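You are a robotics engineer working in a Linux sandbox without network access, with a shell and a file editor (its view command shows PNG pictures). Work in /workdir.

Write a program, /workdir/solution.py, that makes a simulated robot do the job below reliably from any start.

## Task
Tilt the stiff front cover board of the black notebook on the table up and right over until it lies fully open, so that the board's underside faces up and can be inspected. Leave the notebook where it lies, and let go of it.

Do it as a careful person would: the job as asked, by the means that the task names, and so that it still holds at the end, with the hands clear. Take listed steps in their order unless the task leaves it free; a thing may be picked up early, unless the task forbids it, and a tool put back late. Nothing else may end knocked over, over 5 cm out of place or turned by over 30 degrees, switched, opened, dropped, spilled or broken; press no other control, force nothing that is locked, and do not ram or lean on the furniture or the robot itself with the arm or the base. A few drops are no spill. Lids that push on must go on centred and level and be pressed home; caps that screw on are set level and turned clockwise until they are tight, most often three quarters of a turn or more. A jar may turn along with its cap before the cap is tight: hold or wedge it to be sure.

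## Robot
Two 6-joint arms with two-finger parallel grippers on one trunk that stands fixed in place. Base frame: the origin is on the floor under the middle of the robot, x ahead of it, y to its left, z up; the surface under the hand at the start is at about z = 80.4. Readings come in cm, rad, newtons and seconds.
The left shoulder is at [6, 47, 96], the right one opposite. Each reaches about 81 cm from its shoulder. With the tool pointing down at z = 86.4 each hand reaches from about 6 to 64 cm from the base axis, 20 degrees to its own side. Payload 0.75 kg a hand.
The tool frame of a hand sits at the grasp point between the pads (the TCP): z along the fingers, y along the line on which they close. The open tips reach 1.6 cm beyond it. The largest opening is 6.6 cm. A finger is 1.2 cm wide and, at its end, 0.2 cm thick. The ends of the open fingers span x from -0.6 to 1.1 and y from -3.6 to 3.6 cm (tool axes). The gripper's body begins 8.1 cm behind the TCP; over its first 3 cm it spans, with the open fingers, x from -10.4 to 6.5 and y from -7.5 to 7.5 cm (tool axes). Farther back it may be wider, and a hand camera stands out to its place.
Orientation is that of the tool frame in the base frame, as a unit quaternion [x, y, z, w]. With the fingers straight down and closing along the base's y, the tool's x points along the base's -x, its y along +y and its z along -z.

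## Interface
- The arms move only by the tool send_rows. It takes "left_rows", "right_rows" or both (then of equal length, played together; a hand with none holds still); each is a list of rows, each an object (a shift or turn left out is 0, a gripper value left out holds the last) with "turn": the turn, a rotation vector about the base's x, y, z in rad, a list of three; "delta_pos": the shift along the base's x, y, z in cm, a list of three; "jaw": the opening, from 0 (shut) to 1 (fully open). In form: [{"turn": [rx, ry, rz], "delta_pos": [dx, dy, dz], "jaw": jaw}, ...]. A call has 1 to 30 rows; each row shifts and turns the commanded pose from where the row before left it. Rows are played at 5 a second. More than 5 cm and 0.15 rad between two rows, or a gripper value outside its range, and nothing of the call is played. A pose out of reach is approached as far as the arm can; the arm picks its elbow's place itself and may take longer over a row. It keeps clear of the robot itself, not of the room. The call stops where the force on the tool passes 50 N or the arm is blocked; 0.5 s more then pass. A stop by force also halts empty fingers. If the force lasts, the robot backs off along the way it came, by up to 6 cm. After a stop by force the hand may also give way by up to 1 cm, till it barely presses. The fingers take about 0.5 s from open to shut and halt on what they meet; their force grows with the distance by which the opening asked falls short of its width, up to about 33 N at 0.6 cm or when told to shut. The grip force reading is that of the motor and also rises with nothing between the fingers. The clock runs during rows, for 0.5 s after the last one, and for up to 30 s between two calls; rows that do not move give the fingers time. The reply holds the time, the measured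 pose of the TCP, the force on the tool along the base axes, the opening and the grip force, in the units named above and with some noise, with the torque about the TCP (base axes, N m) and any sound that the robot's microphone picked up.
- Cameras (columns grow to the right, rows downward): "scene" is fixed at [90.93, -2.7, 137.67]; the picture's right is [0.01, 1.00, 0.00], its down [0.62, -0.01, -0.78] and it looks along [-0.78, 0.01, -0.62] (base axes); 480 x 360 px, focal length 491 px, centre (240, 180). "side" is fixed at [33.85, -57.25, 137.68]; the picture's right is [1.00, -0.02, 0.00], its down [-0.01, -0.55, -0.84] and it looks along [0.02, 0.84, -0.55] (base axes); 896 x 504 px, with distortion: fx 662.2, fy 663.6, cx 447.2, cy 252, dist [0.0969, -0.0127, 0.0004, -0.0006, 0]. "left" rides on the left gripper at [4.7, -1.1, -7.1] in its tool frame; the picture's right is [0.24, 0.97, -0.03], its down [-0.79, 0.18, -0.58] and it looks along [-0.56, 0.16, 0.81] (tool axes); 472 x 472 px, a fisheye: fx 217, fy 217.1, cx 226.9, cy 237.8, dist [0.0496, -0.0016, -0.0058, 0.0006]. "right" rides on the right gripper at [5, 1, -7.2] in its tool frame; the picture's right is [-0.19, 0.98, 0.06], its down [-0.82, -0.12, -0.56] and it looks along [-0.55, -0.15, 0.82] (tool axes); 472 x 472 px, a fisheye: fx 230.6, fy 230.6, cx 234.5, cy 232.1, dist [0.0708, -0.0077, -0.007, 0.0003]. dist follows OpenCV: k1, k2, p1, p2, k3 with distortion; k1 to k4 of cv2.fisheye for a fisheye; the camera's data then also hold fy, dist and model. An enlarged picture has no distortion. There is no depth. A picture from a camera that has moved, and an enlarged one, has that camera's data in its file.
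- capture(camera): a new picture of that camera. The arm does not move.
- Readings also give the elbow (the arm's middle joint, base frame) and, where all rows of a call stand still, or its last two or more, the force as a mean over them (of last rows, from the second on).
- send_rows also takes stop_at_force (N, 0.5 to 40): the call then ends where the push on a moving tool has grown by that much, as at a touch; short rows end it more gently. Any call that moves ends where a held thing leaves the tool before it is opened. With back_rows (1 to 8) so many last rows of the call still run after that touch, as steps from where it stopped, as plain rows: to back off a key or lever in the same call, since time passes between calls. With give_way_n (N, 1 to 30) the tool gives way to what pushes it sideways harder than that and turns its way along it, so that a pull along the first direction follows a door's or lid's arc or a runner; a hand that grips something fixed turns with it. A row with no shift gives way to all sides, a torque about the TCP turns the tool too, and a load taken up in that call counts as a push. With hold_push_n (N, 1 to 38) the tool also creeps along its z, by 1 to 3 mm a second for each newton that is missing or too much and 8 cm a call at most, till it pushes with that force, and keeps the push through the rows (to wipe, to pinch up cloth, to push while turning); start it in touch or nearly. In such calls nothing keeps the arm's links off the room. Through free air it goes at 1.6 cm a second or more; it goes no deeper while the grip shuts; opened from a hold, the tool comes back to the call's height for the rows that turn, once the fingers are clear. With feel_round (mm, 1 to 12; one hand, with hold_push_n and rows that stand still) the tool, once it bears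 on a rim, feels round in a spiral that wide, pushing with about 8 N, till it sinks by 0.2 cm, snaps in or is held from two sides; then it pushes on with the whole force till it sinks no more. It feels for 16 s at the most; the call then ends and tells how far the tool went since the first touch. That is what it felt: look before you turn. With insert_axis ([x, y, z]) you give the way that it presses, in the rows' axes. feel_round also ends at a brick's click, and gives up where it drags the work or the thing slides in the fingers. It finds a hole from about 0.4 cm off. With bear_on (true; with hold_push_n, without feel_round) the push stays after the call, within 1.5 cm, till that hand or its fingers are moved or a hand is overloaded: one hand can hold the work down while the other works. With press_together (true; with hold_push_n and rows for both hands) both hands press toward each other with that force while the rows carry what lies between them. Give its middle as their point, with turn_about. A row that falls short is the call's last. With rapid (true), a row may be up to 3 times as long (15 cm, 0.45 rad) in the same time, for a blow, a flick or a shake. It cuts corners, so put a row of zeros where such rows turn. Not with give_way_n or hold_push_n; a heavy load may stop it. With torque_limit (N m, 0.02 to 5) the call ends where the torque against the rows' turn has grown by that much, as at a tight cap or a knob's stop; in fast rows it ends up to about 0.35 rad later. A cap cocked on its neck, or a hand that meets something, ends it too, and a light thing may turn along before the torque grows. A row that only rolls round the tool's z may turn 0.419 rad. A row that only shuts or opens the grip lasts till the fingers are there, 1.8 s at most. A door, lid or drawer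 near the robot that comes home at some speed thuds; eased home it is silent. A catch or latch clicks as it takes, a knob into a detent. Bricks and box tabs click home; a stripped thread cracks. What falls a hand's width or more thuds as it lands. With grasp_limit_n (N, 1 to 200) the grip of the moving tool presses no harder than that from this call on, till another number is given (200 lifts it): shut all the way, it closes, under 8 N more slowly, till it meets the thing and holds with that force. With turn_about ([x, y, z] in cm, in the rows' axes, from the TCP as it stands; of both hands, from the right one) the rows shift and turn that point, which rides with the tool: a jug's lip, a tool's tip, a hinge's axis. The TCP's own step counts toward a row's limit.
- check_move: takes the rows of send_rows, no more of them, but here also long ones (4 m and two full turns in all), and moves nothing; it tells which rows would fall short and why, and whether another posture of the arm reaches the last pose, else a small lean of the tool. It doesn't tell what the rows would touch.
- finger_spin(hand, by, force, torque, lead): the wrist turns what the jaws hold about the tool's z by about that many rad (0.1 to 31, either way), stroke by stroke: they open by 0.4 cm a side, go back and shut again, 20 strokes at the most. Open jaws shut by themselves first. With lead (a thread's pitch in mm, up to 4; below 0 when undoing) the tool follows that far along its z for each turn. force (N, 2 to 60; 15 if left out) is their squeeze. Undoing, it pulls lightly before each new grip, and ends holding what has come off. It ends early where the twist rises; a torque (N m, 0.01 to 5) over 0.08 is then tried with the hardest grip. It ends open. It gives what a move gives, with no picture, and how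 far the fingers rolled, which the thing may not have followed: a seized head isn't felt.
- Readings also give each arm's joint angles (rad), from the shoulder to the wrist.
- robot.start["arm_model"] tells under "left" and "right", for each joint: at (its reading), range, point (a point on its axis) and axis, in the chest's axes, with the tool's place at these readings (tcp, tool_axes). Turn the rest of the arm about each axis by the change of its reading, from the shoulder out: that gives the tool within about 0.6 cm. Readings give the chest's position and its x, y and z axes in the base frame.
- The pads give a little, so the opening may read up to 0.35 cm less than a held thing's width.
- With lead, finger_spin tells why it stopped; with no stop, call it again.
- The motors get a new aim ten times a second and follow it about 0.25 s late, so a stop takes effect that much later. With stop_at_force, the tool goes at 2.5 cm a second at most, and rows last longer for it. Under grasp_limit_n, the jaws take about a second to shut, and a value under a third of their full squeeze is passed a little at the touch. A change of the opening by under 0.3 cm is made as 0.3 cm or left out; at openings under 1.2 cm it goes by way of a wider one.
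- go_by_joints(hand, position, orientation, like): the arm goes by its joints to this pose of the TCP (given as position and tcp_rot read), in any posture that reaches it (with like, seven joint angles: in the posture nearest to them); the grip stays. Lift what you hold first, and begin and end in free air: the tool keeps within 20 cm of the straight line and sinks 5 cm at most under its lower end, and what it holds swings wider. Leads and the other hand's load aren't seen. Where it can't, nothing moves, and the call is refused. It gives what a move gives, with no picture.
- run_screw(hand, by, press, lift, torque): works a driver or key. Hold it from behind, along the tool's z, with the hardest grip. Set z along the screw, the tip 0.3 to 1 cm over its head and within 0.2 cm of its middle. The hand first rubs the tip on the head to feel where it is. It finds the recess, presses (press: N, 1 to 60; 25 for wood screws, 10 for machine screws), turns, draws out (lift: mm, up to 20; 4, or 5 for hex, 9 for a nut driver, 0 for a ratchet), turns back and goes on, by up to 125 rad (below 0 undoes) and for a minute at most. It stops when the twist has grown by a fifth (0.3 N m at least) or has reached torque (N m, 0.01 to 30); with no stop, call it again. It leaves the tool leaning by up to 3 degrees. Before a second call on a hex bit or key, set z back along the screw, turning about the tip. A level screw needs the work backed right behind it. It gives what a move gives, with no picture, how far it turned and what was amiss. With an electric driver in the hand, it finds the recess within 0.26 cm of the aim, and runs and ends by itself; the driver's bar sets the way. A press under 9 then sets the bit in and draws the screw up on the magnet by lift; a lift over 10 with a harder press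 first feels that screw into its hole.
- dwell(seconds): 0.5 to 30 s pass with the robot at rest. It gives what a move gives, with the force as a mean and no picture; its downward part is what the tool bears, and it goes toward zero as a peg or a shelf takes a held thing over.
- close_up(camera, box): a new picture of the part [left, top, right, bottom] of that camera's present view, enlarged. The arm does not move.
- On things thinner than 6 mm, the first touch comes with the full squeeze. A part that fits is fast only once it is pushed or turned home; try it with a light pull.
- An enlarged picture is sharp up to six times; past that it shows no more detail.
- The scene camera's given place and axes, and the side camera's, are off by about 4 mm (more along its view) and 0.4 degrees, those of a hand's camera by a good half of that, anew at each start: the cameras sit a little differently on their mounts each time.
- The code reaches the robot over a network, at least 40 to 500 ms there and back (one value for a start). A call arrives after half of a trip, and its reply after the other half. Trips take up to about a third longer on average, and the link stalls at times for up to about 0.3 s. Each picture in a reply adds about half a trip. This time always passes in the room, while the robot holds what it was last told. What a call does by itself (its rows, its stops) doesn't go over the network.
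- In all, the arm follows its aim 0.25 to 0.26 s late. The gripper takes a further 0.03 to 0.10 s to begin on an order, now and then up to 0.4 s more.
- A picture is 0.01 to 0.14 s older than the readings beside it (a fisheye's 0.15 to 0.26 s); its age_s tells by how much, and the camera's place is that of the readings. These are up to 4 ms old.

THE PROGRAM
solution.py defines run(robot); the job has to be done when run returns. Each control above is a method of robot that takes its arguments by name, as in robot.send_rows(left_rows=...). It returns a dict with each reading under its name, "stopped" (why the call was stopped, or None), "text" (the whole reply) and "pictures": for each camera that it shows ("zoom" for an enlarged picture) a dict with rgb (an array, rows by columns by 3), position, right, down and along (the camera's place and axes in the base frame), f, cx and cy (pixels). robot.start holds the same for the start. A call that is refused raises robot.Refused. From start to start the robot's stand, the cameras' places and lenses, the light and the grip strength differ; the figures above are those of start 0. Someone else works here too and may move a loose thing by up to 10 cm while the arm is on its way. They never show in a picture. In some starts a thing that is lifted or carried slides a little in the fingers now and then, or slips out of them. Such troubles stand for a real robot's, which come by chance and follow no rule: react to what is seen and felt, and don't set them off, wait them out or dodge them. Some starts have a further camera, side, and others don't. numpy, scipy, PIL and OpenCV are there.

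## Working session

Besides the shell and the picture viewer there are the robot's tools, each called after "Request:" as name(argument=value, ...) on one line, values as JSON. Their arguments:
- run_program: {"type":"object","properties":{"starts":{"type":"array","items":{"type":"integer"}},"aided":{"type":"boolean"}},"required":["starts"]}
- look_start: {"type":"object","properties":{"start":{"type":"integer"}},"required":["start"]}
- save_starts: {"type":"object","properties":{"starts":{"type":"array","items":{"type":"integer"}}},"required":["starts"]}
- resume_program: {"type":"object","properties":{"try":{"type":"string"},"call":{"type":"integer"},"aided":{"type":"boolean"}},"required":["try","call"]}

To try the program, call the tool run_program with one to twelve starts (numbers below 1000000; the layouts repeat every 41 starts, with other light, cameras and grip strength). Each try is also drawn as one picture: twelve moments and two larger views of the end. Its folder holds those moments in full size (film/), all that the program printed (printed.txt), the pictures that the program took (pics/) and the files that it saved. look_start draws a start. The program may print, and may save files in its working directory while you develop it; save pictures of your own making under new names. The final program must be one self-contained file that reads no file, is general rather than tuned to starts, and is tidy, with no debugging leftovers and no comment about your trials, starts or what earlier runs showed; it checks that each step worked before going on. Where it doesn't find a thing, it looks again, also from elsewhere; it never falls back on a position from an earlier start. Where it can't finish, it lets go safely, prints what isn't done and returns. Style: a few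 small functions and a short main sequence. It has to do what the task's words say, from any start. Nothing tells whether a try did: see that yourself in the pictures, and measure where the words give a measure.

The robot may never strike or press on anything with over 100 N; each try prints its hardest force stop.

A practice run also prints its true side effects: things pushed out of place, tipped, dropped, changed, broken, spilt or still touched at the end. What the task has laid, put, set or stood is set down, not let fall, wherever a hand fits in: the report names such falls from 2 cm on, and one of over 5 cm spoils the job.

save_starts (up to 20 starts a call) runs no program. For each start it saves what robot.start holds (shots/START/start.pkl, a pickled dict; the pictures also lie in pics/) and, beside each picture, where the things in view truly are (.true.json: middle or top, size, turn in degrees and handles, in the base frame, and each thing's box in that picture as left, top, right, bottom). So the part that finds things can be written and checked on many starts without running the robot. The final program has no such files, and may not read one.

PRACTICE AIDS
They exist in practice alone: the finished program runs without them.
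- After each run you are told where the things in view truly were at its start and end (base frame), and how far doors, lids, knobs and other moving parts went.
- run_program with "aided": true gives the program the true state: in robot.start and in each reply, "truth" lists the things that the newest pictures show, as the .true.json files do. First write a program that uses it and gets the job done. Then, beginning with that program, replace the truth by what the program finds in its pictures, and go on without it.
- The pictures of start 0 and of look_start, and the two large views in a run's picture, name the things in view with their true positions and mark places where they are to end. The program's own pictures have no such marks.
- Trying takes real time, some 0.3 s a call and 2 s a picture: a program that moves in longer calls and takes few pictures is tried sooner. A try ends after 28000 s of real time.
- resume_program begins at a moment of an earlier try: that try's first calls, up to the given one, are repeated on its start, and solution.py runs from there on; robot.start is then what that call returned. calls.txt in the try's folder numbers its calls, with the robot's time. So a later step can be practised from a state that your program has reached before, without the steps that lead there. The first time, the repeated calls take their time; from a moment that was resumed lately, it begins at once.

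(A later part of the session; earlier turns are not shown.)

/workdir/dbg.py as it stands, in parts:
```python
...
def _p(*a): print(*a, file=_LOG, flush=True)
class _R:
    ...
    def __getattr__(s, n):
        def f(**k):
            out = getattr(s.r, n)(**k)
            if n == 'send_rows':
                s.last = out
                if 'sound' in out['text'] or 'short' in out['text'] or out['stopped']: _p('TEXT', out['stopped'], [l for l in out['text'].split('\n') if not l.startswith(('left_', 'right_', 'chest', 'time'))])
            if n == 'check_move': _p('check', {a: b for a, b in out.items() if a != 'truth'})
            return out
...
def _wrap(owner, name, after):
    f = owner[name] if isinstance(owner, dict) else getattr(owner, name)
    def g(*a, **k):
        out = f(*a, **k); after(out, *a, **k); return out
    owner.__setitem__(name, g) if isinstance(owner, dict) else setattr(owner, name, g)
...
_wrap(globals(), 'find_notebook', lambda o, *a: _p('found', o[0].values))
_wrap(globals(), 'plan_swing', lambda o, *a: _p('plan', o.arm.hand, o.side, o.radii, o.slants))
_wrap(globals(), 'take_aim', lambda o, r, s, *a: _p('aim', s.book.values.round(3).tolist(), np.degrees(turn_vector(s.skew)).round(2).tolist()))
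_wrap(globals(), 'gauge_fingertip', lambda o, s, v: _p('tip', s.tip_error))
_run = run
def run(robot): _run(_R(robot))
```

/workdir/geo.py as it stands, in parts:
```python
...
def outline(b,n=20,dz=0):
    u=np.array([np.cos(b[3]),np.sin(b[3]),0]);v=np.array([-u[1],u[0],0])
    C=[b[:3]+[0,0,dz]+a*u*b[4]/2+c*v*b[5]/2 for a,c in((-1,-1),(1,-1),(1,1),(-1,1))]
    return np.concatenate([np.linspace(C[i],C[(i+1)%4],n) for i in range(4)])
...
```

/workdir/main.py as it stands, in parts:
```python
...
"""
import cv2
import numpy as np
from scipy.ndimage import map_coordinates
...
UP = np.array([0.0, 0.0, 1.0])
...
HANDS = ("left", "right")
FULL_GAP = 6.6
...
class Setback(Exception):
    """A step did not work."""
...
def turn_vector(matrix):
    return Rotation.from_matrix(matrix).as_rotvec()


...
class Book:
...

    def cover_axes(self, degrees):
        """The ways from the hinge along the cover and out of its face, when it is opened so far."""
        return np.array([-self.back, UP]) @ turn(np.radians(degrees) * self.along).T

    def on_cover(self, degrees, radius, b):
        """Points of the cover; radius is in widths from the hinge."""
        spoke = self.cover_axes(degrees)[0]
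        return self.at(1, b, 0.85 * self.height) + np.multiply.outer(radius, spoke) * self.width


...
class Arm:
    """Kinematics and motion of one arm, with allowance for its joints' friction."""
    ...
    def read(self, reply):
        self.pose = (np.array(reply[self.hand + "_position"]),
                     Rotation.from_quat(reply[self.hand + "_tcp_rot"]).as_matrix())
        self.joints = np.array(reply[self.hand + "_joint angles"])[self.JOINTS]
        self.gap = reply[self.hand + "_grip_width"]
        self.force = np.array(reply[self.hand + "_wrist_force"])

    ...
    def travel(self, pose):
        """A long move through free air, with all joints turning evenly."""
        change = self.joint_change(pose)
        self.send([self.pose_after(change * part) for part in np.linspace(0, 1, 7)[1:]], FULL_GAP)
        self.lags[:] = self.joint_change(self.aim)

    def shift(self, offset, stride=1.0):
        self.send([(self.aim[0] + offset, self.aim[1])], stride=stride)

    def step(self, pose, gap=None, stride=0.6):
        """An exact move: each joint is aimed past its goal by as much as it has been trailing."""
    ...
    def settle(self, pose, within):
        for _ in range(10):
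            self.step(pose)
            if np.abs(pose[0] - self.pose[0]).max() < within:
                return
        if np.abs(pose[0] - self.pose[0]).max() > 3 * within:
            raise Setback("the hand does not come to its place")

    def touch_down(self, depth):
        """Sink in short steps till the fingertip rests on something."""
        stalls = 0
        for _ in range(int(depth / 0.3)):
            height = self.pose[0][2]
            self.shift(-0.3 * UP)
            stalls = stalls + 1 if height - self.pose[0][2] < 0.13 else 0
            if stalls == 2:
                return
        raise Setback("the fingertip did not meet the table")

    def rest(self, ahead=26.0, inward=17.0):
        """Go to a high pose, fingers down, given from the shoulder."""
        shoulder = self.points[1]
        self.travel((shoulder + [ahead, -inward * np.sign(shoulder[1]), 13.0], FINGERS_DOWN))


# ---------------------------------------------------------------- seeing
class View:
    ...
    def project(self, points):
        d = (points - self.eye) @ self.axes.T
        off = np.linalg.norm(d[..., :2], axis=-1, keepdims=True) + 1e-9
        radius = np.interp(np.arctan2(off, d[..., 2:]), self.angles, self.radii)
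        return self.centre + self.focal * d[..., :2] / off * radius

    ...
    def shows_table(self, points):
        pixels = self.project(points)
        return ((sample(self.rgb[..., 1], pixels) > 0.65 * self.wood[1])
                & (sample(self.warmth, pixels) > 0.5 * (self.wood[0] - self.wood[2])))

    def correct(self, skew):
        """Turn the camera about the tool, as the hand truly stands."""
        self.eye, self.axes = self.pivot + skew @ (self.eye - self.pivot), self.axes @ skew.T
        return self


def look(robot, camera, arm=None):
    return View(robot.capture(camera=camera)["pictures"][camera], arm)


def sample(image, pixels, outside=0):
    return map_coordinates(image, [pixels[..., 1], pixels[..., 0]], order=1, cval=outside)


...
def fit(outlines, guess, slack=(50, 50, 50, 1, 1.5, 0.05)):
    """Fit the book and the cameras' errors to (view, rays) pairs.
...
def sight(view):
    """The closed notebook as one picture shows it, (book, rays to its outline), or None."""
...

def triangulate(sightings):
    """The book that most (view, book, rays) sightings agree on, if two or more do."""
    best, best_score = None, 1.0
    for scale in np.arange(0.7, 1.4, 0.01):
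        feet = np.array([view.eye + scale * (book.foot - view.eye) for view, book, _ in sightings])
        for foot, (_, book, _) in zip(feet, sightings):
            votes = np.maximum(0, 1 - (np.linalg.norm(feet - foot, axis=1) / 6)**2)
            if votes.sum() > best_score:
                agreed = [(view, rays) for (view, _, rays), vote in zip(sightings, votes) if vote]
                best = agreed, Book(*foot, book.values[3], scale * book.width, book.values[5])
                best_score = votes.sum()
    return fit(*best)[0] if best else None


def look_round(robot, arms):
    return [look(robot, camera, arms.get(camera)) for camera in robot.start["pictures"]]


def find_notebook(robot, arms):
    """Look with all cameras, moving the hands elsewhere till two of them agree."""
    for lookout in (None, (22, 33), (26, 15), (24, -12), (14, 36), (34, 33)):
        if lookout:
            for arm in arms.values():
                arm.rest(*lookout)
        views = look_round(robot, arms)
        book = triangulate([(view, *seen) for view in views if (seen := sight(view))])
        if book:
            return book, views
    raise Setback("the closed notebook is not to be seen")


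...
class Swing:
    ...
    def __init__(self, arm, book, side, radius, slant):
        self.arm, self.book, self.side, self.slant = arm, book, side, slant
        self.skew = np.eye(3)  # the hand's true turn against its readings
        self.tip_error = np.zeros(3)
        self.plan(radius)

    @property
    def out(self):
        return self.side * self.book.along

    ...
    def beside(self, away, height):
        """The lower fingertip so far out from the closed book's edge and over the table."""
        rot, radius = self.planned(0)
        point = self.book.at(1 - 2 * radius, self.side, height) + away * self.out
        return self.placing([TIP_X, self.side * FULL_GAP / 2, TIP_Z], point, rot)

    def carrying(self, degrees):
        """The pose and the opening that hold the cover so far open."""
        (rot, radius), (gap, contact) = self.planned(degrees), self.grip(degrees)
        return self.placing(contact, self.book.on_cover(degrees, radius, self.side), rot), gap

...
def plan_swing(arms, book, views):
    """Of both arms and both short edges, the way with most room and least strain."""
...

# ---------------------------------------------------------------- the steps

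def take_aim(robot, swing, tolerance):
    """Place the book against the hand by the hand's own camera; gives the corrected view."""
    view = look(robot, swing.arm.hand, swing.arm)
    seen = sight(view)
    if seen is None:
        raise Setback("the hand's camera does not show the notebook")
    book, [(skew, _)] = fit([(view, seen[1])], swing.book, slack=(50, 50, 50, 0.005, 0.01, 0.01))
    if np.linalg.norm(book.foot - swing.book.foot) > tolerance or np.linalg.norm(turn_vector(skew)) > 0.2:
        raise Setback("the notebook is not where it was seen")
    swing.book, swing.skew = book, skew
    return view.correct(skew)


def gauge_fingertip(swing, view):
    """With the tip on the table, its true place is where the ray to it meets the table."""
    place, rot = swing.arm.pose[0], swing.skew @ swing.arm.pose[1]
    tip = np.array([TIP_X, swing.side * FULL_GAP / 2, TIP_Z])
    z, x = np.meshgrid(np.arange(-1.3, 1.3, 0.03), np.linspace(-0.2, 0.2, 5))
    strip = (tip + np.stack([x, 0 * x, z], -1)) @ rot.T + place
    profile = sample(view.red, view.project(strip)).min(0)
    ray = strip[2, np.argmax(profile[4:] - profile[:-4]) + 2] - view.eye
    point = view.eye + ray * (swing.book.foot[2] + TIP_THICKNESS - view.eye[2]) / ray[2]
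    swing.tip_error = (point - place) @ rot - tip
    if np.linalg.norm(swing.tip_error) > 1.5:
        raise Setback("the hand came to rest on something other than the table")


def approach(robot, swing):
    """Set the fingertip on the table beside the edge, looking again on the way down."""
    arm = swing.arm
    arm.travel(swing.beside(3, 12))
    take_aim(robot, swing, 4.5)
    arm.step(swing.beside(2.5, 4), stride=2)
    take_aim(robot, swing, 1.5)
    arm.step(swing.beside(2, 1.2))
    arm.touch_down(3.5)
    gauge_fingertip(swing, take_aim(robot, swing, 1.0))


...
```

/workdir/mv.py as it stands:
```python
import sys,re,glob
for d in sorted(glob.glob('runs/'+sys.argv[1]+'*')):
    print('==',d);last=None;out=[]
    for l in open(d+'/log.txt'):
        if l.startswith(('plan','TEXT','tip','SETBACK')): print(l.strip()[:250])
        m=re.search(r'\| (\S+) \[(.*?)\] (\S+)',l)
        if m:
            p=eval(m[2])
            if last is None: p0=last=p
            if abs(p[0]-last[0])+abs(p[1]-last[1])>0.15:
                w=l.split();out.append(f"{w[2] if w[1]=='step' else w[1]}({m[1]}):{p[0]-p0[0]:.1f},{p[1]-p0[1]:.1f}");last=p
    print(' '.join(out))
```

```bash
cd /workdir && ls runs/010_start7/pics | grep png | tr '\n' ' '; cut -c1-260 runs/010_start7/log.txt | head -40
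```

```text
000_left.png 000_right.png 000_scene.png 000_side.png 001_scene.png 002_right.png 003_left.png 004_side.png 008_scene.png 009_right.png 010_left.png 011_side.png 018_left.png 021_left.png 028_left.png 037_left.png 048_left.png 056_left.png 070_left.png 096_scene.png 097_right.png 098_left.png 099_side.png 3.6 travel left [ 28.01  13.99 109.01] err [0.09 0.26 0.24] [ 0.98  0.13  1.31 -0.    1.7   0.98] | -0.0 [38.6, 3.1, 75.4] -174.0
5.5 travel right [ 28.01 -14.01 109.01] err [ 0.23  0.38 -1.  ] [0.98 0.17 1.29 0.   1.71 0.98] | -0.0 [38.6, 3.1, 75.4] -174.0
found [30.53  1.83 74.09  0.11 15.58  1.36]
10.7 travel left [ 32.01  29.99 109.01] err [ 0.29 -0.29 -0.21] [ 0.58 -0.14  1.63  0.    1.66  0.58] | -0.0 [38.6, 3.1, 75.4] -174.0
13.8 travel right [ 32.01 -30.01 109.01] err [0.22 0.39 0.1 ] [ 0.58 -0.13  1.62  0.01  1.67  0.58] | -0.0 [38.6, 3.1, 75.4] -174.0
check {'stopped': None, 'text': "left hand would fall short: row 4 (row 4: the arm would meet the robot's body; short by 1.3 cm and 0.0 rad; another posture of the arm reaches the last pose)", 'left hand would fall short': "row 4 (row 4: the arm would meet the
check {'stopped': None, 'text': 'every row is in reach', 'every row is in reach': '', 'pictures': {}}
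plan left 1 (0.55, 0.6) (0, 25)
18.4 travel left [28.78 15.21 89.75] err [ 0.   -0.02  0.8 ] [ 0.6   0.11  2.47  1.93  0.81 -0.99] | -0.0 [38.6, 3.1, 75.4] -174.0
aim [31.934, 2.337, 74.328, 0.106, 15.581, 1.363] [0.08, 0.87, -2.93]
20.7 step bes2.5,4.0 err [-0.59  0.43 -0.47] gap 6.6 F [-6.8  4.6  8.6] | -0.0 [38.6, 3.1, 75.4] -174.0
aim [32.087, 2.514, 74.059, 0.106, 15.581, 1.363] [-0.35, 1.22, -2.98]
22.9 step bes2,1.2 err [-0.35  0.38 -0.35] gap 6.6 F [-5.5  4.8  9.4] | -0.0 [38.6, 3.1, 75.4] -174.0
23.9 shift [30.1  15.24 78.33] gap 6.6 F [-5.5  5.  10.9] | -0.0 [38.6, 3.1, 75.4] -174.0
24.8 shift [30.06 15.25 78.13] gap 6.58 F [-5.   5.1 11.3] | -0.0 [38.6, 3.1, 75.4] -174.0
25.8 shift [30.08 15.29 78.08] gap 6.5 F [-11.3  11.9  19.6] | -0.0 [38.6, 3.1, 75.4] -174.0
26.7 shift [30.11 15.33 78.  ] gap 6.42 F [-11.6  21.6  28.2] | -0.0 [38.6, 3.1, 75.4] -174.0
aim [32.137, 2.531, 74.083, 0.107, 15.581, 1.363] [-0.66, 1.34, -2.69]
tip [ 0.12 -0.14  0.4 ]
28.5 step bes1.2,0.7 err [-0.53  0.72 -0.5 ] gap 6.45 F [-14.7  26.4  13.4] | -0.0 [38.6, 3.1, 75.4] -174.0
29.5 step bes1.2,0.7 err [-0.5   0.61 -0.49] gap 6.48 F [-18.   35.5  16.9] | -0.0 [38.6, 3.1, 75.4] -174.0
30.4 step bes1.2,0.7 err [ 0.1  -0.6   0.04] gap 6.6 F [-4.   4.9  5.3] | -0.0 [38.6, 3.1, 75.4] -174.0
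31.8 step bes1.2,0.7 err [-0.22  0.16 -0.2 ] gap 6.6 F [ 3.9 -4.7 -3.6] | -0.0 [38.6, 3.1, 75.4] -174.0
33.1 step bes1.2,0.7 err [ 0.18 -0.1  -0.07] gap 6.6 F [-6.2  2.8 -3.4] | -0.0 [38.6, 3.1, 75.4] -174.0
34.5 step bes1.2,0.7 err [-0.46 -0.09 -0.23] gap 6.6 F [ 8.2 -3.7 -8. ] | -0.0 [38.6, 3.1, 75.4] -174.0
35.8 step bes1.2,0.7 err [-0.06  0.03 -0.14] gap 6.6 F [-5.2  2.1 -8. ] | -0.0 [38.6, 3.1, 75.4] -174.0
aim [32.113, 2.567, 74.127, 0.107, 15.581, 1.363] [-0.56, 1.24, -2.62]
37.5 step bes0.5,0.7 err [ 0.03 -0.08  0.04] gap 6.6 F [-3.3  4.9 -9.8] | -0.0 [38.6, 3.1, 75.4] -174.0
38.8 step bes0.05,0.7 err [-0.02 -0.09 -0.04] gap 6.6 F [-5.3  5.7  8.4] | -0.0 [38.6, 3.1, 75.4] -174.0
40.1 step bes-0.35,0.7 err [-0.12 -0.   -0.15] gap 6.6 F [-4.1  3.9 -7.1] | -0.0 [38.6, 3.1, 75.4] -174.0
41.1 step deg0 err [-0.1   0.15 -0.26] gap 6.6 F [  8.2  -4.6 -13.5] | -0.0 [38.6, 3.1, 75.4] -174.0
42.2 step deg2 err [-0.05  0.04 -0.17] gap 6.6 F [ -4.1   5.4 -10.4] | -0.0 [38.6, 3.0, 75.4] -174.0
43.1 step deg4 err [-0.07  0.03 -0.18] gap 6.6 F [ -4.7   3.5 -12.1] | 1.8 [38.6, 3.0, 75.4] -174.0
44.5 step deg7 err [ 0.12  0.05 -0.09] gap 6.6 F [ 4.6 -4.2  5.5] | 5.5 [38.6, 2.9, 75.4] -174.0
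45.6 step deg10 err [-0.07  0.17 -0.09] gap 6.6 F [-6.8  5.2  8.3] | 8.0 [38.6, 2.9, 75.4] -174.0
47.1 step deg15 err [-0.04 -0.04 -0.03] gap 6.6 F [-7.3  4.8 10.2] | 13.8 [38.6, 2.8, 75.4] -174.0
48.7 step deg20 err [ 0.02 -0.13  0.05] gap 6.6 F [  3.7   0.2 -14.3] | 19.4 [38.6, 2.8, 75.4] -174.0
49.8 step deg26 err [ 0.03 -0.16  0.09] gap 6.6 F [  6.2  -2.3 -15.5] | 25.2 [38.6, 2.8, 75.4] -174.0
51.0 step deg32 err [-0.02 -0.09  0.06] gap 6.03 F [  8.6  -3.7 -14.9] | 31.1 [38.6, 2.8, 75.4] -174.0
52.3 step deg40 err [ 0.05 -0.01  0.08] gap 5.26 F [ -3.9   6.7 -10.3] | 39.2 [38.7, 2.7, 75.4] -174.0
```

```bash
cd /workdir && python3 - <<'EOF'
s=open('main.py').read()
s=s.replace('''        raise Setback("the fingertip did not meet the table")
''','''        raise Setback("the fingertip did not meet the table")

    def lift_off(self):
        """Rise in short steps till the fingertip is just free."""
        height = self.pose[0][2]
        while self.pose[0][2] < height + 0.3:
            self.shift(0.35 * UP)
''')
s=s.replace('''def triangulate(sightings):
    """The book that most (view, book, rays) sightings agree on, if two or more do."""
    best, best_score = None, 1.0
''','''def triangulate(views):
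    """The closed notebook that most views agree on, if two or more do."""
    sightings = [(view, *seen) for view in views if (seen := sight(view))]
    best, best_score = None, 1.0
''')
s=s.replace("triangulate([(view, *seen) for view in views if (seen := sight(view))])","triangulate(views)")
s=s.replace('''def look_round(robot, arms):''','''def edge_offset(view, book, side):
    """How far out the board's short edge truly lies, told by the pages under it, as shadows widen the outline."""
    away = np.arange(-1.4, 0.4, 0.02)
    edge = book.on_cover(0, np.linspace(0.3, 0.9, 40), side)
    pixels = view.project(edge[:, None] + away[:, None] * side * book.along)
    warmth = np.ma.median(np.ma.masked_where(sample(view.hidden, pixels), sample(view.warmth, pixels)), axis=0)
    pages = np.flatnonzero(warmth > warmth[:10].mean() + 0.07 * view.wood[0])
    return away[pages[0]] if len(pages) else 0.0


def page_contrast(view, book, degrees):
    """How much brighter the top page's place is than the cover's, if that stood so far open."""
    radius, b = np.meshgrid(np.linspace(0.25, 0.85, 12), np.linspace(-0.8, 0.8, 16))
    pages, cover = (view.project(book.on_cover(angle, radius, b)) for angle in (0, degrees))
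    pages, cover = (sample(view.rgb[..., 2], p[sample(view.hidden, p, 1) == 0]) for p in (pages, cover))
    return np.percentile(pages, 90) / (np.percentile(cover, 75) + 1) if min(len(pages), len(cover)) > 20 else 0.0


def look_round(robot, arms):''')
a=s.index("# ---------------------------------------------------------------- the steps")
g0=s.index("def gauge_fingertip");g1=s.index("def approach")
s=s[:a]+'''# ---------------------------------------------------------------- the steps

def take_aim(robot, swing, shift=1.5, twist=0.05):
    """Place the book against the hand by the hand's own camera; gives the corrected view."""
    view = look(robot, swing.arm.hand, swing.arm)
    seen = sight(view)
    if seen is None:
        raise Setback("the hand's camera does not show the notebook")
    book, [(skew, _)] = fit([(view, seen[1])], swing.book, slack=(50, 50, 50, 0.005, 0.01, 0.01))
    if not book.lies_like(swing.book, shift) or np.linalg.norm(turn_vector(skew @ swing.skew.T)) > twist:
        raise Setback("the notebook is not where it was seen")
    swing.book, swing.skew = book, skew
    return view.correct(skew)


'''+s[g0:g1]+'''def approach(robot, arms, swing):
    """Feel for the table beside the edge with the fingertip, looking again on the way down."""
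    arm = swing.arm
    arm.travel(swing.beside(3, 12))
    book = triangulate(look_round(robot, arms))
    if book and not book.lies_like(swing.book, 3.0):
        raise Setback("the notebook is not where it was seen")
    take_aim(robot, swing, shift=4.5, twist=0.2)
    arm.step(swing.beside(2.5, 4), stride=2)
    take_aim(robot, swing)
    arm.step(swing.beside(2, 1.2))
    arm.touch_down(3.5)
    gauge_fingertip(swing, take_aim(robot, swing))
    arm.lift_off()


def catch_cover(robot, swing, deeper):
    """Slip the fingertip between the two boards."""
    arm, height = swing.arm, 0.55 * swing.book.height
    arm.settle(swing.beside(1.2, height), 0.2)
    view = take_aim(robot, swing)
    swing.book.foot += (edge_offset(view, swing.book, swing.side) - deeper) * swing.out
    arm.settle(swing.beside(0.5, height), 0.15)
    for away in (0.05, -0.35):
        arm.step(swing.beside(away, height))


def carry(robot, swing, angles):
    """Move the cover through these angles and see that it has come along."""
    for swing.reached in angles:
        swing.arm.step(*swing.carrying(swing.reached))
    if page_contrast(look(robot, swing.arm.hand, swing.arm), swing.book, swing.reached) < 1.5:
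        raise Setback("the cover did not come along with the fingers")


def lay_down(swing):
    """Bring the fingertip down to the table, from where the board can slide off it."""
    swing.arm.step(*swing.carrying(166))
    swing.arm.touch_down(5.0)
    swing.arm.lift_off()


def let_go(swing):
    """Draw the fingers out and away; a cover that is not nearly over is first taken back down."""
    arm = swing.arm
    with contextlib.suppress(Setback):
        for degrees in range(6, swing.reached, 8)[::-1] if swing.reached < 160 else ():
            arm.step(*swing.carrying(degrees))
    place, rot = arm.pose
    for away, rise in ((0.7, 0), (1.4, 0), (2.1, 0), (3, 0), (4, 0.3), (4, 4)):
        with contextlib.suppress(Setback):
            arm.step((place + away * swing.out + rise * UP, rot), FULL_GAP, stride=0.3 + rise / 4)
    arm.rest()


def lies_open(views, book):
    """Whether some camera sees the top page, and none sees table where the cover belongs."""
    cover = book.on_cover(180, *np.meshgrid(np.linspace(0.3, 0.8, 8), np.linspace(-0.6, 0.6, 8)))
    return (max(page_contrast(view, book, 180) for view in views) > 1.5
            and max(view.shows_table(cover).mean() for view in views) < 0.3)


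def open_cover(robot, arms, deeper):
    book, views = find_notebook(robot, arms)
    for arm in arms.values():
        arm.rest()
    swing = plan_swing(arms, book, views)
    try:
        approach(robot, arms, swing)
        catch_cover(robot, swing, deeper)
        carry(robot, swing, (0, 2, 4, 7, 10, 15, 20, 26, 32, 40))
        carry(robot, swing, range(48, 153, 8))
        carry(robot, swing, [160])
        lay_down(swing)
    finally:
        let_go(swing)
    if not lies_open(look_round(robot, arms), book):
        raise Setback("the cover is not seen lying open")


def run(robot):
    arms = {hand: Arm(robot, hand) for hand in HANDS}
    for deeper in (0.0, 0.1, 0.25, 0.4, 0.2):
        try:
            open_cover(robot, arms, deeper)
            print("The cover lies fully open.")
            return
        except (Setback, robot.Refused) as trouble:
            print(f"Setback: {trouble}.")
    print("Not done: the notebook's cover was not seen to lie fully open.")
'''
s=s.replace('import cv2\n','import contextlib\n\nimport cv2\n',1)
s=s.replace('''        self.tip_error = np.zeros(3)
''','''        self.tip_error = np.zeros(3)
        self.reached = 0
''')
open('main.py','w').write(s)

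d=open('dbg.py').read()
d=d.replace("o.radii, o.slants","round(o.strain,2), o.slant, np.array(o.departures)[:,3]")
d=d.replace("lambda o, r, s, *a: _p('aim'","lambda o, r, s, *a, **k: _p('aim'")
d=d.replace("_p('check', {a: b for a, b in out.items() if a != 'truth'})","_p('check', out['text'])")
d=d.replace("_run = run","""_wrap(globals(), 'edge_offset', lambda o, *a: _p('edge', round(o, 2)))
_wrap(globals(), 'triangulate', lambda o, *a: _p('tri', o and o.values))
_wrap(globals(), 'page_contrast', lambda o, v, b, d: _p('contrast', d, round(o, 2)))
_wrap(Swing, 'crowding', lambda o, s, v: _p('cand', s.arm.hand, s.side, round(s.strain, 2), round(o, 3)))
Setback.__init__ = lambda s, m: _p('SETBACK', m)
_run = run""")
open('dbg.py','w').write(d)
m=open('mv.py').read()
m=m.replace("if l.startswith(('plan','TEXT','tip','SETBACK')): print(l.strip()[:250])","if l.startswith(('TEXT','SETBACK')): out.append('\\n'+l.strip()[:250]+'\\n')\n        if l.startswith(('plan','tip','edge','contrast')): out.append(l.strip()[:28].replace('contrast ','c')+';')")
open('mv.py','w').write(m)
EOF
cat main.py dbg.py > solution.py; python3 -c "import main"
```

```text
(no output)
```

Request:
run_program(starts=[2,9,11,22,3,4,5,6,8,10,12,13], aided=true)

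```text
start 2: the program crashed; ended at 36 s after 23 calls; force stops 0; side effects: none; picture: runs/011_start2/film.png
truly, at the start (base frame, cm): notebook cover middle [40.4, 67.4, 77.7], turned to -0.0 degrees (shut 0.0, open 180.0); jewelry box lid middle [56.4, 37.2, 83.0], turned to -0.0 degrees (shut 0.0, open 102.0); jewelry box middle [56.4, 37.2, 79.3], turned 65.0 degrees; notebook middle [40.4, 67.4, 77.0], turned -179.0 degrees
truly, at the end (base frame, cm): notebook cover middle [40.4, 67.4, 77.7], turned to -0.0 degrees (shut 0.0, open 180.0); jewelry box lid middle [56.4, 37.2, 83.0], turned to -0.0 degrees (shut 0.0, open 102.0); jewelry box middle [56.4, 37.2, 79.3], turned 65.0 degrees
truly, parts that move: notebook cover turns from 0 (shut) to 180 (open) degrees: -0 at the start, -0 to -0 on the way, -0 at the end; jewelry box lid turns from 0 (shut) to 102 (open) degrees: -0 at the start, -0 to -0 on the way, -0 at the end; right table drawer slides from 0 (shut) to 320 (open) mm: 0 at the start, 0 to 0 on the way, 0 at the end
Traceback (most recent call last):
  File "solution.py", line 649, in run
    def run(robot): _run(_R(robot))
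                    ~~~~^^^^^^^^^^^
  File "solution.py", line 602, in run
    open_cover(robot, arms, deeper)
    ~~~~~~~~~~^^^^^^^^^^^^^^^^^^^^^
  File "solution.py", line 586, in open_cover
    approach(robot, arms, swing)
    ~~~~~~~~^^^^^^^^^^^^^^^^^^^^
  File "solution.py", line 523, in approach
    if book and not book.lies_like(swing.book, 3.0):
                    ^^^^^^^^^^^^^^
AttributeError: 'Book' object has no attribute 'lies_like'

start 9: the program crashed; ended at 27 s after 19 calls; force stops 0; side effects: none; picture: runs/011_start9/film.png
truly, at the start (base frame, cm): notebook cover middle [41.8, -8.3, 83.1], turned to -0.0 degrees (shut 0.0, open 180.0); notebook middle [41.8, -8.3, 82.4], turned 174.0 degrees; red bangle middle [66.1, 10.2, 82.5], turned 84.0 degrees; jewelry box lid middle [54.9, -40.0, 89.0], turned to -0.0 degrees (shut 0.0, open 102.0); jewelry box middle [54.9, -40.0, 85.0], turned 50.0 degrees
truly, at the end (base frame, cm): notebook cover middle [41.8, -8.3, 83.1], turned to -0.0 degrees (shut 0.0, open 180.0); jewelry box lid middle [54.9, -40.0, 89.0], turned to -0.0 degrees (shut 0.0, open 102.0); notebook middle [41.8, -8.3, 82.4], turned 174.0 degrees; jewelry box middle [54.9, -40.0, 85.0], turned 50.0 degrees
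truly, parts that move: notebook cover turns from 0 (shut) to 180 (open) degrees: -0 at the start, -0 to -0 on the way, -0 at the end; jewelry box lid turns from 0 (shut) to 102 (open) degrees: -0 at the start, -0 to -0 on the way, -0 at the end
Traceback (most recent call last):
  File "solution.py", line 649, in run
    def run(robot): _run(_R(robot))
                    ~~~~^^^^^^^^^^^
  File "solution.py", line 602, in run
    open_cover(robot, arms, deeper)
    ~~~~~~~~~~^^^^^^^^^^^^^^^^^^^^^
  File "solution.py", line 586, in open_cover
    approach(robot, arms, swing)
    ~~~~~~~~^^^^^^^^^^^^^^^^^^^^
  File "solution.py", line 523, in approach
    if book and not book.lies_like(swing.book, 3.0):
                    ^^^^^^^^^^^^^^
AttributeError: 'Book' object has no attribute 'lies_like'

start 11: the program crashed; ended at 26 s after 19 calls; force stops 0; side effects: none; picture: runs/011_start11/film.png
truly, at the start (base frame, cm): notebook cover middle [42.9, -7.2, 82.0], turned to -0.0 degrees (shut 0.0, open 180.0); notebook middle [42.9, -7.2, 81.3], turned 173.0 degrees; jewelry box lid middle [55.7, -40.4, 87.7], turned to -0.0 degrees (shut 0.0, open 102.0); red bangle middle [67.0, 10.8, 81.3], turned 83.0 degrees; right table drawer middle [46.0, -9.7, 69.3], slid to 3.15 (shut 0.0, open 34.2); jewelry box middle [55.7, -40.4, 83.8], turned 45.0 degrees
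truly, at the end (base frame, cm): notebook cover middle [42.9, -7.2, 82.0], turned to -0.0 degrees (shut 0.0, open 180.0); jewelry box lid middle [55.7, -40.4, 87.7], turned to -0.0 degrees (shut 0.0, open 102.0); jewelry box middle [55.7, -40.4, 83.8], turned 45.0 degrees; notebook middle [42.9, -7.2, 81.3], turned 173.0 degrees
truly, parts that move: notebook cover turns from 0 (shut) to 180 (open) degrees: -0 at the start, -0 to -0 on the way, -0 at the end; jewelry box lid turns from 0 (shut) to 102 (open) degrees: -0 at the start, -0 to -0 on the way, -0 at the end; right table drawer slides from 0 (shut) to 342 (open) mm: 31.5 at the start, 31.5 to 31.5 on the way, 31.5 at the end
Traceback (most recent call last):
  File "solution.py", line 649, in run
    def run(robot): _run(_R(robot))
                    ~~~~^^^^^^^^^^^
  File "solution.py", line 602, in run
    open_cover(robot, arms, deeper)
    ~~~~~~~~~~^^^^^^^^^^^^^^^^^^^^^
  File "solution.py", line 586, in open_cover
    approach(robot, arms, swing)
    ~~~~~~~~^^^^^^^^^^^^^^^^^^^^
  File "solution.py", line 523, in approach
    if book and not book.lies_like(swing.book, 3.0):
                    ^^^^^^^^^^^^^^
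AttributeError: 'Book' object has no attribute 'lies_like'

start 22: the program crashed; ended at 28 s after 19 calls; force stops 0; side effects: none; picture: runs/011_start22/film.png
truly, at the start (base frame, cm): notebook cover middle [43.4, -1.3, 85.7], turned to -0.0 degrees (shut 0.0, open 180.0); notebook middle [43.4, -1.3, 85.0], turned 174.0 degrees; jewelry box lid middle [57.2, -35.1, 91.6], turned to -0.0 degrees (shut 0.0, open 102.0); jewelry box middle [57.2, -35.1, 87.6], turned 97.0 degrees; red bangle middle [68.0, 17.6, 85.0], turned 84.0 degrees
truly, at the end (base frame, cm): notebook cover middle [43.4, -1.3, 85.7], turned to -0.0 degrees (shut 0.0, open 180.0); jewelry box lid middle [57.2, -35.1, 91.6], turned to -0.0 degrees (shut 0.0, open 102.0); jewelry box middle [57.2, -35.1, 87.6], turned 97.0 degrees; notebook middle [43.4, -1.3, 85.0], turned 174.0 degrees; red bangle middle [68.0, 17.6, 85.0], turned 84.0 degrees
truly, parts that move: notebook cover turns from 0 (shut) to 180 (open) degrees: -0 at the start, -0 to -0 on the way, -0 at the end; jewelry box lid turns from 0 (shut) to 102 (open) degrees: -0 at the start, -0 to -0 on the way, -0 at the end
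Traceback (most recent call last):
  File "solution.py", line 649, in run
    def run(robot): _run(_R(robot))
                    ~~~~^^^^^^^^^^^
  File "solution.py", line 602, in run
    open_cover(robot, arms, deeper)
    ~~~~~~~~~~^^^^^^^^^^^^^^^^^^^^^
  File "solution.py", line 586, in open_cover
    approach(robot, arms, swing)
    ~~~~~~~~^^^^^^^^^^^^^^^^^^^^
  File "solution.py", line 523, in approach
    if book and not book.lies_like(swing.book, 3.0):
                    ^^^^^^^^^^^^^^
AttributeError: 'Book' object has no attribute 'lies_like'

start 3: the program crashed; ended at 33 s after 19 calls; force stops 0; side effects: none; picture: runs/011_start3/film.png
truly, at the start (base frame, cm): notebook cover middle [35.5, -5.0, 77.1], turned to -0.0 degrees (shut 0.0, open 180.0); jewelry box lid middle [56.3, -38.7, 82.5], turned to -0.0 degrees (shut 0.0, open 102.0); notebook middle [35.5, -5.0, 76.5], turned -178.0 degrees; jewelry box middle [56.3, -38.7, 78.9], turned 98.0 degrees; red bangle middle [55.0, 15.2, 76.5], turned 92.0 degrees; gray sock middle [73.5, -3.7, 76.7], its own corners (two of the hem, then the upper outer ends) [[88.2, -15.7, 77.1], [76.8, 3.8, 76.7], [56.1, 3.5, 76.8], [56.5, -3.5, 77.0]], the middle of its top edge [79.2, -6.2, 76.2], 100% lying open
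truly, at the end (base frame, cm): notebook cover middle [35.5, -5.0, 77.1], turned to -0.0 degrees (shut 0.0, open 180.0); jewelry box lid middle [56.3, -38.7, 82.5], turned to -0.0 degrees (shut 0.0, open 102.0); jewelry box middle [56.3, -38.7, 78.9], turned 98.0 degrees; notebook middle [35.5, -5.0, 76.5], turned -178.0 degrees; red bangle middle [55.0, 15.2, 76.5], turned 92.0 degrees
truly, parts that move: notebook cover turns from 0 (shut) to 180 (open) degrees: -0 at the start, -0 to -0 on the way, -0 at the end; jewelry box lid turns from 0 (shut) to 102 (open) degrees: -0 at the start, -0 to -0 on the way, -0 at the end
Traceback (most recent call last):
  File "solution.py", line 649, in run
    def run(robot): _run(_R(robot))
                    ~~~~^^^^^^^^^^^
  File "solution.py", line 602, in run
    open_cover(robot, arms, deeper)
    ~~~~~~~~~~^^^^^^^^^^^^^^^^^^^^^
  File "solution.py", line 586, in open_cover
    approach(robot, arms, swing)
    ~~~~~~~~^^^^^^^^^^^^^^^^^^^^
  File "solution.py", line 523, in approach
    if book and not book.lies_like(swing.book, 3.0):
                    ^^^^^^^^^^^^^^
AttributeError: 'Book' object has no attribute 'lies_like'

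start 4: the program crashed; ended at 29 s after 19 calls; force stops 0; side effects: none; picture: runs/011_start4/film.png
truly, at the start (base frame, cm): notebook cover middle [38.8, 3.9, 83.2], turned to -0.0 degrees (shut 0.0, open 180.0); notebook middle [38.8, 3.9, 82.5], turned 178.0 degrees; jewelry box lid middle [53.7, -29.6, 89.0], turned to -0.0 degrees (shut 0.0, open 102.0); jewelry box middle [53.7, -29.6, 85.1], turned 89.0 degrees; right table drawer middle [40.2, 1.8, 70.5], slid to 5.09 (shut 0.0, open 34.3); red bangle middle [61.2, 24.0, 82.6], turned 88.0 degrees
truly, at the end (base frame, cm): notebook cover middle [38.8, 3.9, 83.2], turned to -0.0 degrees (shut 0.0, open 180.0); jewelry box lid middle [53.7, -29.6, 89.0], turned to -0.0 degrees (shut 0.0, open 102.0); jewelry box middle [53.7, -29.6, 85.1], turned 89.0 degrees; notebook middle [38.8, 3.9, 82.5], turned 178.0 degrees; red bangle middle [61.2, 24.0, 82.6], turned 88.0 degrees
truly, parts that move: notebook cover turns from 0 (shut) to 180 (open) degrees: -0 at the start, -0 to -0 on the way, -0 at the end; jewelry box lid turns from 0 (shut) to 102 (open) degrees: -0 at the start, -0 to -0 on the way, -0 at the end; right table drawer slides from 0 (shut) to 343 (open) mm: 50.9 at the start, 50.9 to 50.9 on the way, 50.9 at the end
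Traceback (most recent call last):
  File "solution.py", line 649, in run
    def run(robot): _run(_R(robot))
                    ~~~~^^^^^^^^^^^
  File "solution.py", line 602, in run
    open_cover(robot, arms, deeper)
    ~~~~~~~~~~^^^^^^^^^^^^^^^^^^^^^
  File "solution.py", line 586, in open_cover
    approach(robot, arms, swing)
    ~~~~~~~~^^^^^^^^^^^^^^^^^^^^
  File "solution.py", line 523, in approach
    if book and not book.lies_like(swing.book, 3.0):
                    ^^^^^^^^^^^^^^
AttributeError: 'Book' object has no attribute 'lies_like'

start 5: the program crashed; ended at 25 s after 19 calls; force stops 0; side effects: none; picture: runs/011_start5/film.png
truly, at the start (base frame, cm): notebook cover middle [42.6, 5.7, 83.1], turned to -0.0 degrees (shut 0.0, open 180.0); notebook middle [42.6, 5.7, 82.4], turned -175.0 degrees; jewelry box lid middle [61.8, -26.3, 89.0], turned to -0.0 degrees (shut 0.0, open 102.0); right table drawer middle [49.4, 4.2, 70.4], slid to -0.0 (shut 0.0, open 34.6); jewelry box middle [61.8, -26.3, 85.1], turned 64.0 degrees
truly, at the end (base frame, cm): notebook cover middle [42.6, 5.7, 83.1], turned to -0.0 degrees (shut 0.0, open 180.0); jewelry box lid middle [61.8, -26.3, 89.0], turned to -0.0 degrees (shut 0.0, open 102.0); notebook middle [42.6, 5.7, 82.4], turned -175.0 degrees; jewelry box middle [61.8, -26.3, 85.1], turned 64.0 degrees; red bangle middle [62.7, 28.6, 82.5], turned 95.0 degrees
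truly, parts that move: notebook cover turns from 0 (shut) to 180 (open) degrees: -0 at the start, -0 to -0 on the way, -0 at the end; jewelry box lid turns from 0 (shut) to 102 (open) degrees: -0 at the start, -0 to -0 on the way, -0 at the end; right table drawer slides from 0 (shut) to 346 (open) mm: -0 at the start, -0 to -0 on the way, -0 at the end
Traceback (most recent call last):
  File "solution.py", line 649, in run
    def run(robot): _run(_R(robot))
                    ~~~~^^^^^^^^^^^
  File "solution.py", line 602, in run
    open_cover(robot, arms, deeper)
    ~~~~~~~~~~^^^^^^^^^^^^^^^^^^^^^
  File "solution.py", line 586, in open_cover
    approach(robot, arms, swing)
    ~~~~~~~~^^^^^^^^^^^^^^^^^^^^
  File "solution.py", line 523, in approach
    if book and not book.lies_like(swing.book, 3.0):
                    ^^^^^^^^^^^^^^
AttributeError: 'Book' object has no attribute 'lies_like'

start 6: the program crashed; ended at 25 s after 19 calls; force stops 0; side effects: none; picture: runs/011_start6/film.png
truly, at the start (base frame, cm): notebook cover middle [40.1, -0.4, 80.9], turned to -0.0 degrees (shut 0.0, open 180.0); notebook middle [40.1, -0.4, 80.3], turned 179.0 degrees; red bangle middle [62.2, 19.6, 80.4], turned 89.0 degrees; jewelry box lid middle [55.6, -38.1, 86.7], turned to -0.0 degrees (shut 0.0, open 102.0); jewelry box middle [55.6, -38.1, 82.8], turned 102.0 degrees
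truly, at the end (base frame, cm): notebook cover middle [40.1, -0.4, 80.9], turned to -0.0 degrees (shut 0.0, open 180.0); jewelry box lid middle [55.6, -38.1, 86.7], turned to -0.0 degrees (shut 0.0, open 102.0); jewelry box middle [55.6, -38.1, 82.8], turned 102.0 degrees; notebook middle [40.1, -0.4, 80.3], turned 179.0 degrees; red bangle middle [62.2, 19.6, 80.4], turned 89.0 degrees
truly, parts that move: notebook cover turns from 0 (shut) to 180 (open) degrees: -0 at the start, -0 to -0 on the way, -0 at the end; jewelry box lid turns from 0 (shut) to 102 (open) degrees: -0 at the start, -0 to -0 on the way, -0 at the end
Traceback (most recent call last):
  File "solution.py", line 649, in run
    def run(robot): _run(_R(robot))
                    ~~~~^^^^^^^^^^^
  File "solution.py", line 602, in run
    open_cover(robot, arms, deeper)
    ~~~~~~~~~~^^^^^^^^^^^^^^^^^^^^^
  File "solution.py", line 586, in open_cover
    approach(robot, arms, swing)
    ~~~~~~~~^^^^^^^^^^^^^^^^^^^^
  File "solution.py", line 523, in approach
    if book and not book.lies_like(swing.book, 3.0):
                    ^^^^^^^^^^^^^^
AttributeError: 'Book' object has no attribute 'lies_like'

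start 8: the program crashed; ended at 35 s after 25 calls; force stops 0; side effects: none; picture: runs/011_start8/film.png
truly, at the start (base frame, cm): notebook cover middle [43.0, 5.7, 81.5], turned to -0.0 degrees (shut 0.0, open 180.0); notebook middle [43.0, 5.7, 80.8], turned 173.0 degrees; jewelry box lid middle [54.4, -31.9, 87.3], turned to -0.0 degrees (shut 0.0, open 102.0); jewelry box middle [54.4, -31.9, 83.3], turned 106.0 degrees; right table drawer middle [45.5, 3.3, 68.8], slid to 3.82 (shut 0.0, open 34.3); red bangle middle [67.2, 23.7, 80.8], turned 83.0 degrees
truly, at the end (base frame, cm): notebook cover middle [43.0, 5.7, 81.5], turned to -0.0 degrees (shut 0.0, open 180.0); jewelry box lid middle [54.4, -31.9, 87.3], turned to -0.0 degrees (shut 0.0, open 102.0); jewelry box middle [54.4, -31.9, 83.3], turned 106.0 degrees; notebook middle [43.0, 5.7, 80.8], turned 173.0 degrees
truly, parts that move: notebook cover turns from 0 (shut) to 180 (open) degrees: -0 at the start, -0 to -0 on the way, -0 at the end; jewelry box lid turns from 0 (shut) to 102 (open) degrees: -0 at the start, -0 to -0 on the way, -0 at the end; right table drawer slides from 0 (shut) to 343 (open) mm: 38.2 at the start, 38.2 to 38.2 on the way, 38.2 at the end
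Traceback (most recent call last):
  File "solution.py", line 649, in run
    def run(robot): _run(_R(robot))
                    ~~~~^^^^^^^^^^^
  File "solution.py", line 602, in run
    open_cover(robot, arms, deeper)
    ~~~~~~~~~~^^^^^^^^^^^^^^^^^^^^^
  File "solution.py", line 586, in open_cover
    approach(robot, arms, swing)
    ~~~~~~~~^^^^^^^^^^^^^^^^^^^^
  File "solution.py", line 523, in approach
    if book and not book.lies_like(swing.book, 3.0):
                    ^^^^^^^^^^^^^^
AttributeError: 'Book' object has no attribute 'lies_like'

start 10: the program crashed; ended at 29 s after 19 calls; force stops 0; side effects: none; picture: runs/011_start10/film.png
truly, at the start (base frame, cm): notebook cover middle [37.3, 3.5, 85.4], turned to -0.0 degrees (shut 0.0, open 180.0); notebook middle [37.3, 3.5, 84.7], turned 179.0 degrees; jewelry box lid middle [58.7, -28.9, 91.5], turned to -0.0 degrees (shut 0.0, open 102.0); red bangle middle [60.3, 24.8, 84.8], turned 89.0 degrees; jewelry box middle [58.7, -28.9, 87.4], turned 89.0 degrees
truly, at the end (base frame, cm): notebook cover middle [37.3, 3.5, 85.4], turned to -0.0 degrees (shut 0.0, open 180.0); jewelry box lid middle [58.7, -28.9, 91.5], turned to -0.0 degrees (shut 0.0, open 102.0); jewelry box middle [58.7, -28.9, 87.4], turned 89.0 degrees; notebook middle [37.3, 3.5, 84.7], turned 179.0 degrees; red bangle middle [60.3, 24.8, 84.8], turned 89.0 degrees
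truly, parts that move: notebook cover turns from 0 (shut) to 180 (open) degrees: -0 at the start, -0 to -0 on the way, -0 at the end; jewelry box lid turns from 0 (shut) to 102 (open) degrees: -0 at the start, -0 to -0 on the way, -0 at the end
Traceback (most recent call last):
  File "solution.py", line 649, in run
    def run(robot): _run(_R(robot))
                    ~~~~^^^^^^^^^^^
  File "solution.py", line 602, in run
    open_cover(robot, arms, deeper)
    ~~~~~~~~~~^^^^^^^^^^^^^^^^^^^^^
  File "solution.py", line 586, in open_cover
    approach(robot, arms, swing)
    ~~~~~~~~^^^^^^^^^^^^^^^^^^^^
  File "solution.py", line 523, in approach
    if book and not book.lies_like(swing.book, 3.0):
                    ^^^^^^^^^^^^^^
AttributeError: 'Book' object has no attribute 'lies_like'

start 12: the program crashed; ended at 25 s after 19 calls; force stops 0; side effects: none; picture: runs/011_start12/film.png
truly, at the start (base frame, cm): notebook cover middle [35.1, 2.0, 74.0], turned to -0.0 degrees (shut 0.0, open 180.0); jewelry box lid middle [51.3, -25.1, 79.1], turned to -0.0 degrees (shut 0.0, open 102.0); jewelry box middle [51.3, -25.1, 75.7], turned 129.0 degrees; notebook middle [35.1, 2.0, 73.4], turned -179.0 degrees; red bangle middle [54.1, 20.7, 73.5], turned 91.0 degrees; right table drawer middle [40.9, 0.2, 62.7], slid to 0.0 (shut 0.0, open 30.4)
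truly, at the end (base frame, cm): notebook cover middle [35.1, 2.0, 74.0], turned to -0.0 degrees (shut 0.0, open 180.0); jewelry box lid middle [51.3, -25.1, 79.1], turned to -0.0 degrees (shut 0.0, open 102.0); jewelry box middle [51.3, -25.1, 75.7], turned 129.0 degrees; red bangle middle [54.1, 20.7, 73.5], turned 91.0 degrees; notebook middle [35.1, 2.0, 73.4], turned -179.0 degrees
truly, parts that move: notebook cover turns from 0 (shut) to 180 (open) degrees: -0 at the start, -0 to -0 on the way, -0 at the end; jewelry box lid turns from 0 (shut) to 102 (open) degrees: -0 at the start, -0 to -0 on the way, -0 at the end; right table drawer slides from 0 (shut) to 304 (open) mm: 0 at the start, 0 to 0 on the way, 0 at the end
Traceback (most recent call last):
  File "solution.py", line 649, in run
    def run(robot): _run(_R(robot))
                    ~~~~^^^^^^^^^^^
  File "solution.py", line 602, in run
    open_cover(robot, arms, deeper)
    ~~~~~~~~~~^^^^^^^^^^^^^^^^^^^^^
  File "solution.py", line 586, in open_cover
    approach(robot, arms, swing)
    ~~~~~~~~^^^^^^^^^^^^^^^^^^^^
  File "solution.py", line 523, in approach
    if book and not book.lies_like(swing.book, 3.0):
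                    ^^^^^^^^^^^^^^
AttributeError: 'Book' object has no attribute 'lies_like'

start 13: the program crashed; ended at 31 s after 19 calls; force stops 0; side effects: none; picture: runs/011_start13/film.png
truly, at the start (base frame, cm): notebook cover middle [31.7, -4.0, 73.9], turned to -0.0 degrees (shut 0.0, open 180.0); jewelry box lid middle [46.3, -31.7, 79.2], turned to -0.0 degrees (shut 0.0, open 102.0); jewelry box middle [46.4, -31.7, 75.7], turned 108.0 degrees; notebook middle [31.7, -4.0, 73.3], turned 175.0 degrees; red bangle middle [52.7, 13.0, 73.4], turned 85.0 degrees; gray sock middle [68.0, -7.2, 73.6], its own corners (two of the hem, then the upper outer ends) [[80.6, -20.4, 73.9], [72.0, -0.5, 73.6], [52.4, 1.7, 73.7], [51.8, -5.0, 73.9]], the middle of its top edge [73.2, -10.3, 73.1], 100% lying open; jeans middle [80.7, -35.9, 73.7], its own corners (two of the hem, then the upper outer ends) [[58.8, -23.1, 73.0], [58.7, -24.2, 73.7], [58.2, -30.9, 74.3], [59.4, -30.0, 74.3]], the middle of its top edge [58.2, -47.7, 74.2], 31% lying open
truly, at the end (base frame, cm): notebook cover middle [31.7, -4.0, 73.9], turned to -0.0 degrees (shut 0.0, open 180.0); jewelry box lid middle [46.3, -31.7, 79.2], turned to -0.0 degrees (shut 0.0, open 102.0); jewelry box middle [46.4, -31.7, 75.7], turned 108.0 degrees; notebook middle [31.7, -4.0, 73.3], turned 175.0 degrees; red bangle middle [52.7, 13.0, 73.4], turned 85.0 degrees
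truly, parts that move: notebook cover turns from 0 (shut) to 180 (open) degrees: -0 at the start, -0 to -0 on the way, -0 at the end; jewelry box lid turns from 0 (shut) to 102 (open) degrees: -0 at the start, -0 to -0 on the way, -0 at the end
Traceback (most recent call last):
  File "solution.py", line 649, in run
    def run(robot): _run(_R(robot))
                    ~~~~^^^^^^^^^^^
  File "solution.py", line 602, in run
    open_cover(robot, arms, deeper)
    ~~~~~~~~~~^^^^^^^^^^^^^^^^^^^^^
  File "solution.py", line 586, in open_cover
    approach(robot, arms, swing)
    ~~~~~~~~^^^^^^^^^^^^^^^^^^^^
  File "solution.py", line 523, in approach
    if book and not book.lies_like(swing.book, 3.0):
                    ^^^^^^^^^^^^^^
AttributeError: 'Book' object has no attribute 'lies_like'
```

```bash
cd /workdir && for d in runs/011*; do echo $d $(grep -E '^(tri|plan)' $d/log.txt | cut -c1-45 | tr '\n' ' ') $(grep -E '^cand (left 1|right -1)' $d/log.txt | cut -c5- | tr '\n' ' '); done; python3 - <<'EOF'
s=open('main.py').read()
s=s.replace('''    def cover_axes(self, degrees):''','''    def lies_like(self, other, within):
        return np.linalg.norm(self.foot - other.foot) < within and np.linalg.norm(self.back - other.back) < 0.05

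    def cover_axes(self, degrees):''')
open('main.py','w').write(s)
EOF
cat main.py dbg.py > solution.py
```

```text
runs/011_start10 tri [37.15 3.18 83.81 -0. 15.96 1.38] plan left 1 0.26 0 [0.7 0.7 0.7 0.7 0.69 tri [38.83 3.86 86. -0.01 15.43 1.38] left 1 0.26 0.004 right -1 0.27 0.071
runs/011_start11 tri [42.89 -7.72 81.08 -0.12 17.05 1.37] plan left 1 1.44 0 [0.7 0.7 0.7 0.7 0.69 tri [43.14 -7.63 81.43 -0.12 16.9 1.38] left 1 1.44 0.004 right -1 0.25 0.164
runs/011_start12 tri [34.87 1.4 72.56 0.02 14.45 1.37] plan left 1 0.31 0 [0.7 0.7 0.7 0.7 0.69 tri [34.86 1.55 72.69 0.02 14.42 1.37] left 1 0.31 0.013 right -1 0.31 0.172
runs/011_start13 tri [31.13 -4.6 72.52 -0.08 13.71 1.36] plan left 1 0.31 0 [0.7 0.7 0.7 0.7 0.69 tri [31.31 -4.41 73.01 -0.08 13.62 1.37] left 1 0.31 0.004 right -1 0.35 0.172
runs/011_start2 tri [40.19 66.9 75.22 0.01 15.87 1.38] plan left -1 0.21 0 [0.7 0.7 0.7 0.7 0.69 tri [40.07 67.11 75.89 0.01 15.79 1.38] left 1 0.92 0.0 right -1 405.97 0.126
runs/011_start22 tri [43.14 -2.24 84.19 -0.1 17.3 1.37] plan left 1 0.88 0 [0.7 0.7 0.7 0.7 0.69 tri [42.75 -2.07 83.66 -0.1 17.43 1.37] left 1 0.88 0.0 right -1 0.27 0.181
runs/011_start3 tri [35.76 -5.1 75.84 0.04 15.08 1.36] plan left 1 0.31 0 [0.7 0.7 0.7 0.7 0.69 tri [35.44 -5.42 75.92 0.04 15.09 1.36] left 1 0.31 0.0 right -1 0.28 0.076
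runs/011_start4 tri [38.58 3.54 81.55 -0.03 16.08 1.37] plan left 1 0.25 0 [0.7 0.7 0.7 0.7 0.69 tri [38.06 3.26 81.2 -0.03 16.19 1.37] left 1 0.25 0.0 right -1 0.27 0.176
runs/011_start5 tri [42.76 4.48 82.12 0.09 15.13 1.37] plan left 1 0.25 0 [0.7 0.7 0.7 0.7 0.69 tri [42.74 4.89 82.2 0.09 15.1 1.39] left 1 0.25 0.0 right -1 0.84 0.134
runs/011_start6 tri [39.9 -0.92 79.87 -0.03 14.93 1.37] plan left 1 0.26 0 [0.7 0.7 0.7 0.7 0.69 tri [39.4 -1.08 79.42 -0.03 15.08 1.37] left 1 0.26 0.004 right -1 0.27 0.088
runs/011_start8 tri None tri [43.76 5.96 81.01 -0.12 16.74 1.35] plan left 1 0.34 0 [0.7 0.7 0.7 0.7 0.69 tri [41.97 5.15 78.86 -0.12 17.07 1.36] left 1 0.34 0.0 right -1 0.59 0.118
runs/011_start9 tri [41.86 -8.83 82.35 -0.1 15.45 1.36] plan left 1 1.31 0 [0.7 0.7 0.7 0.7 0.69 tri [41.4 -8.53 81.95 -0.11 15.6 1.36] left 1 1.31 0.0 right -1 0.25 0.185
```

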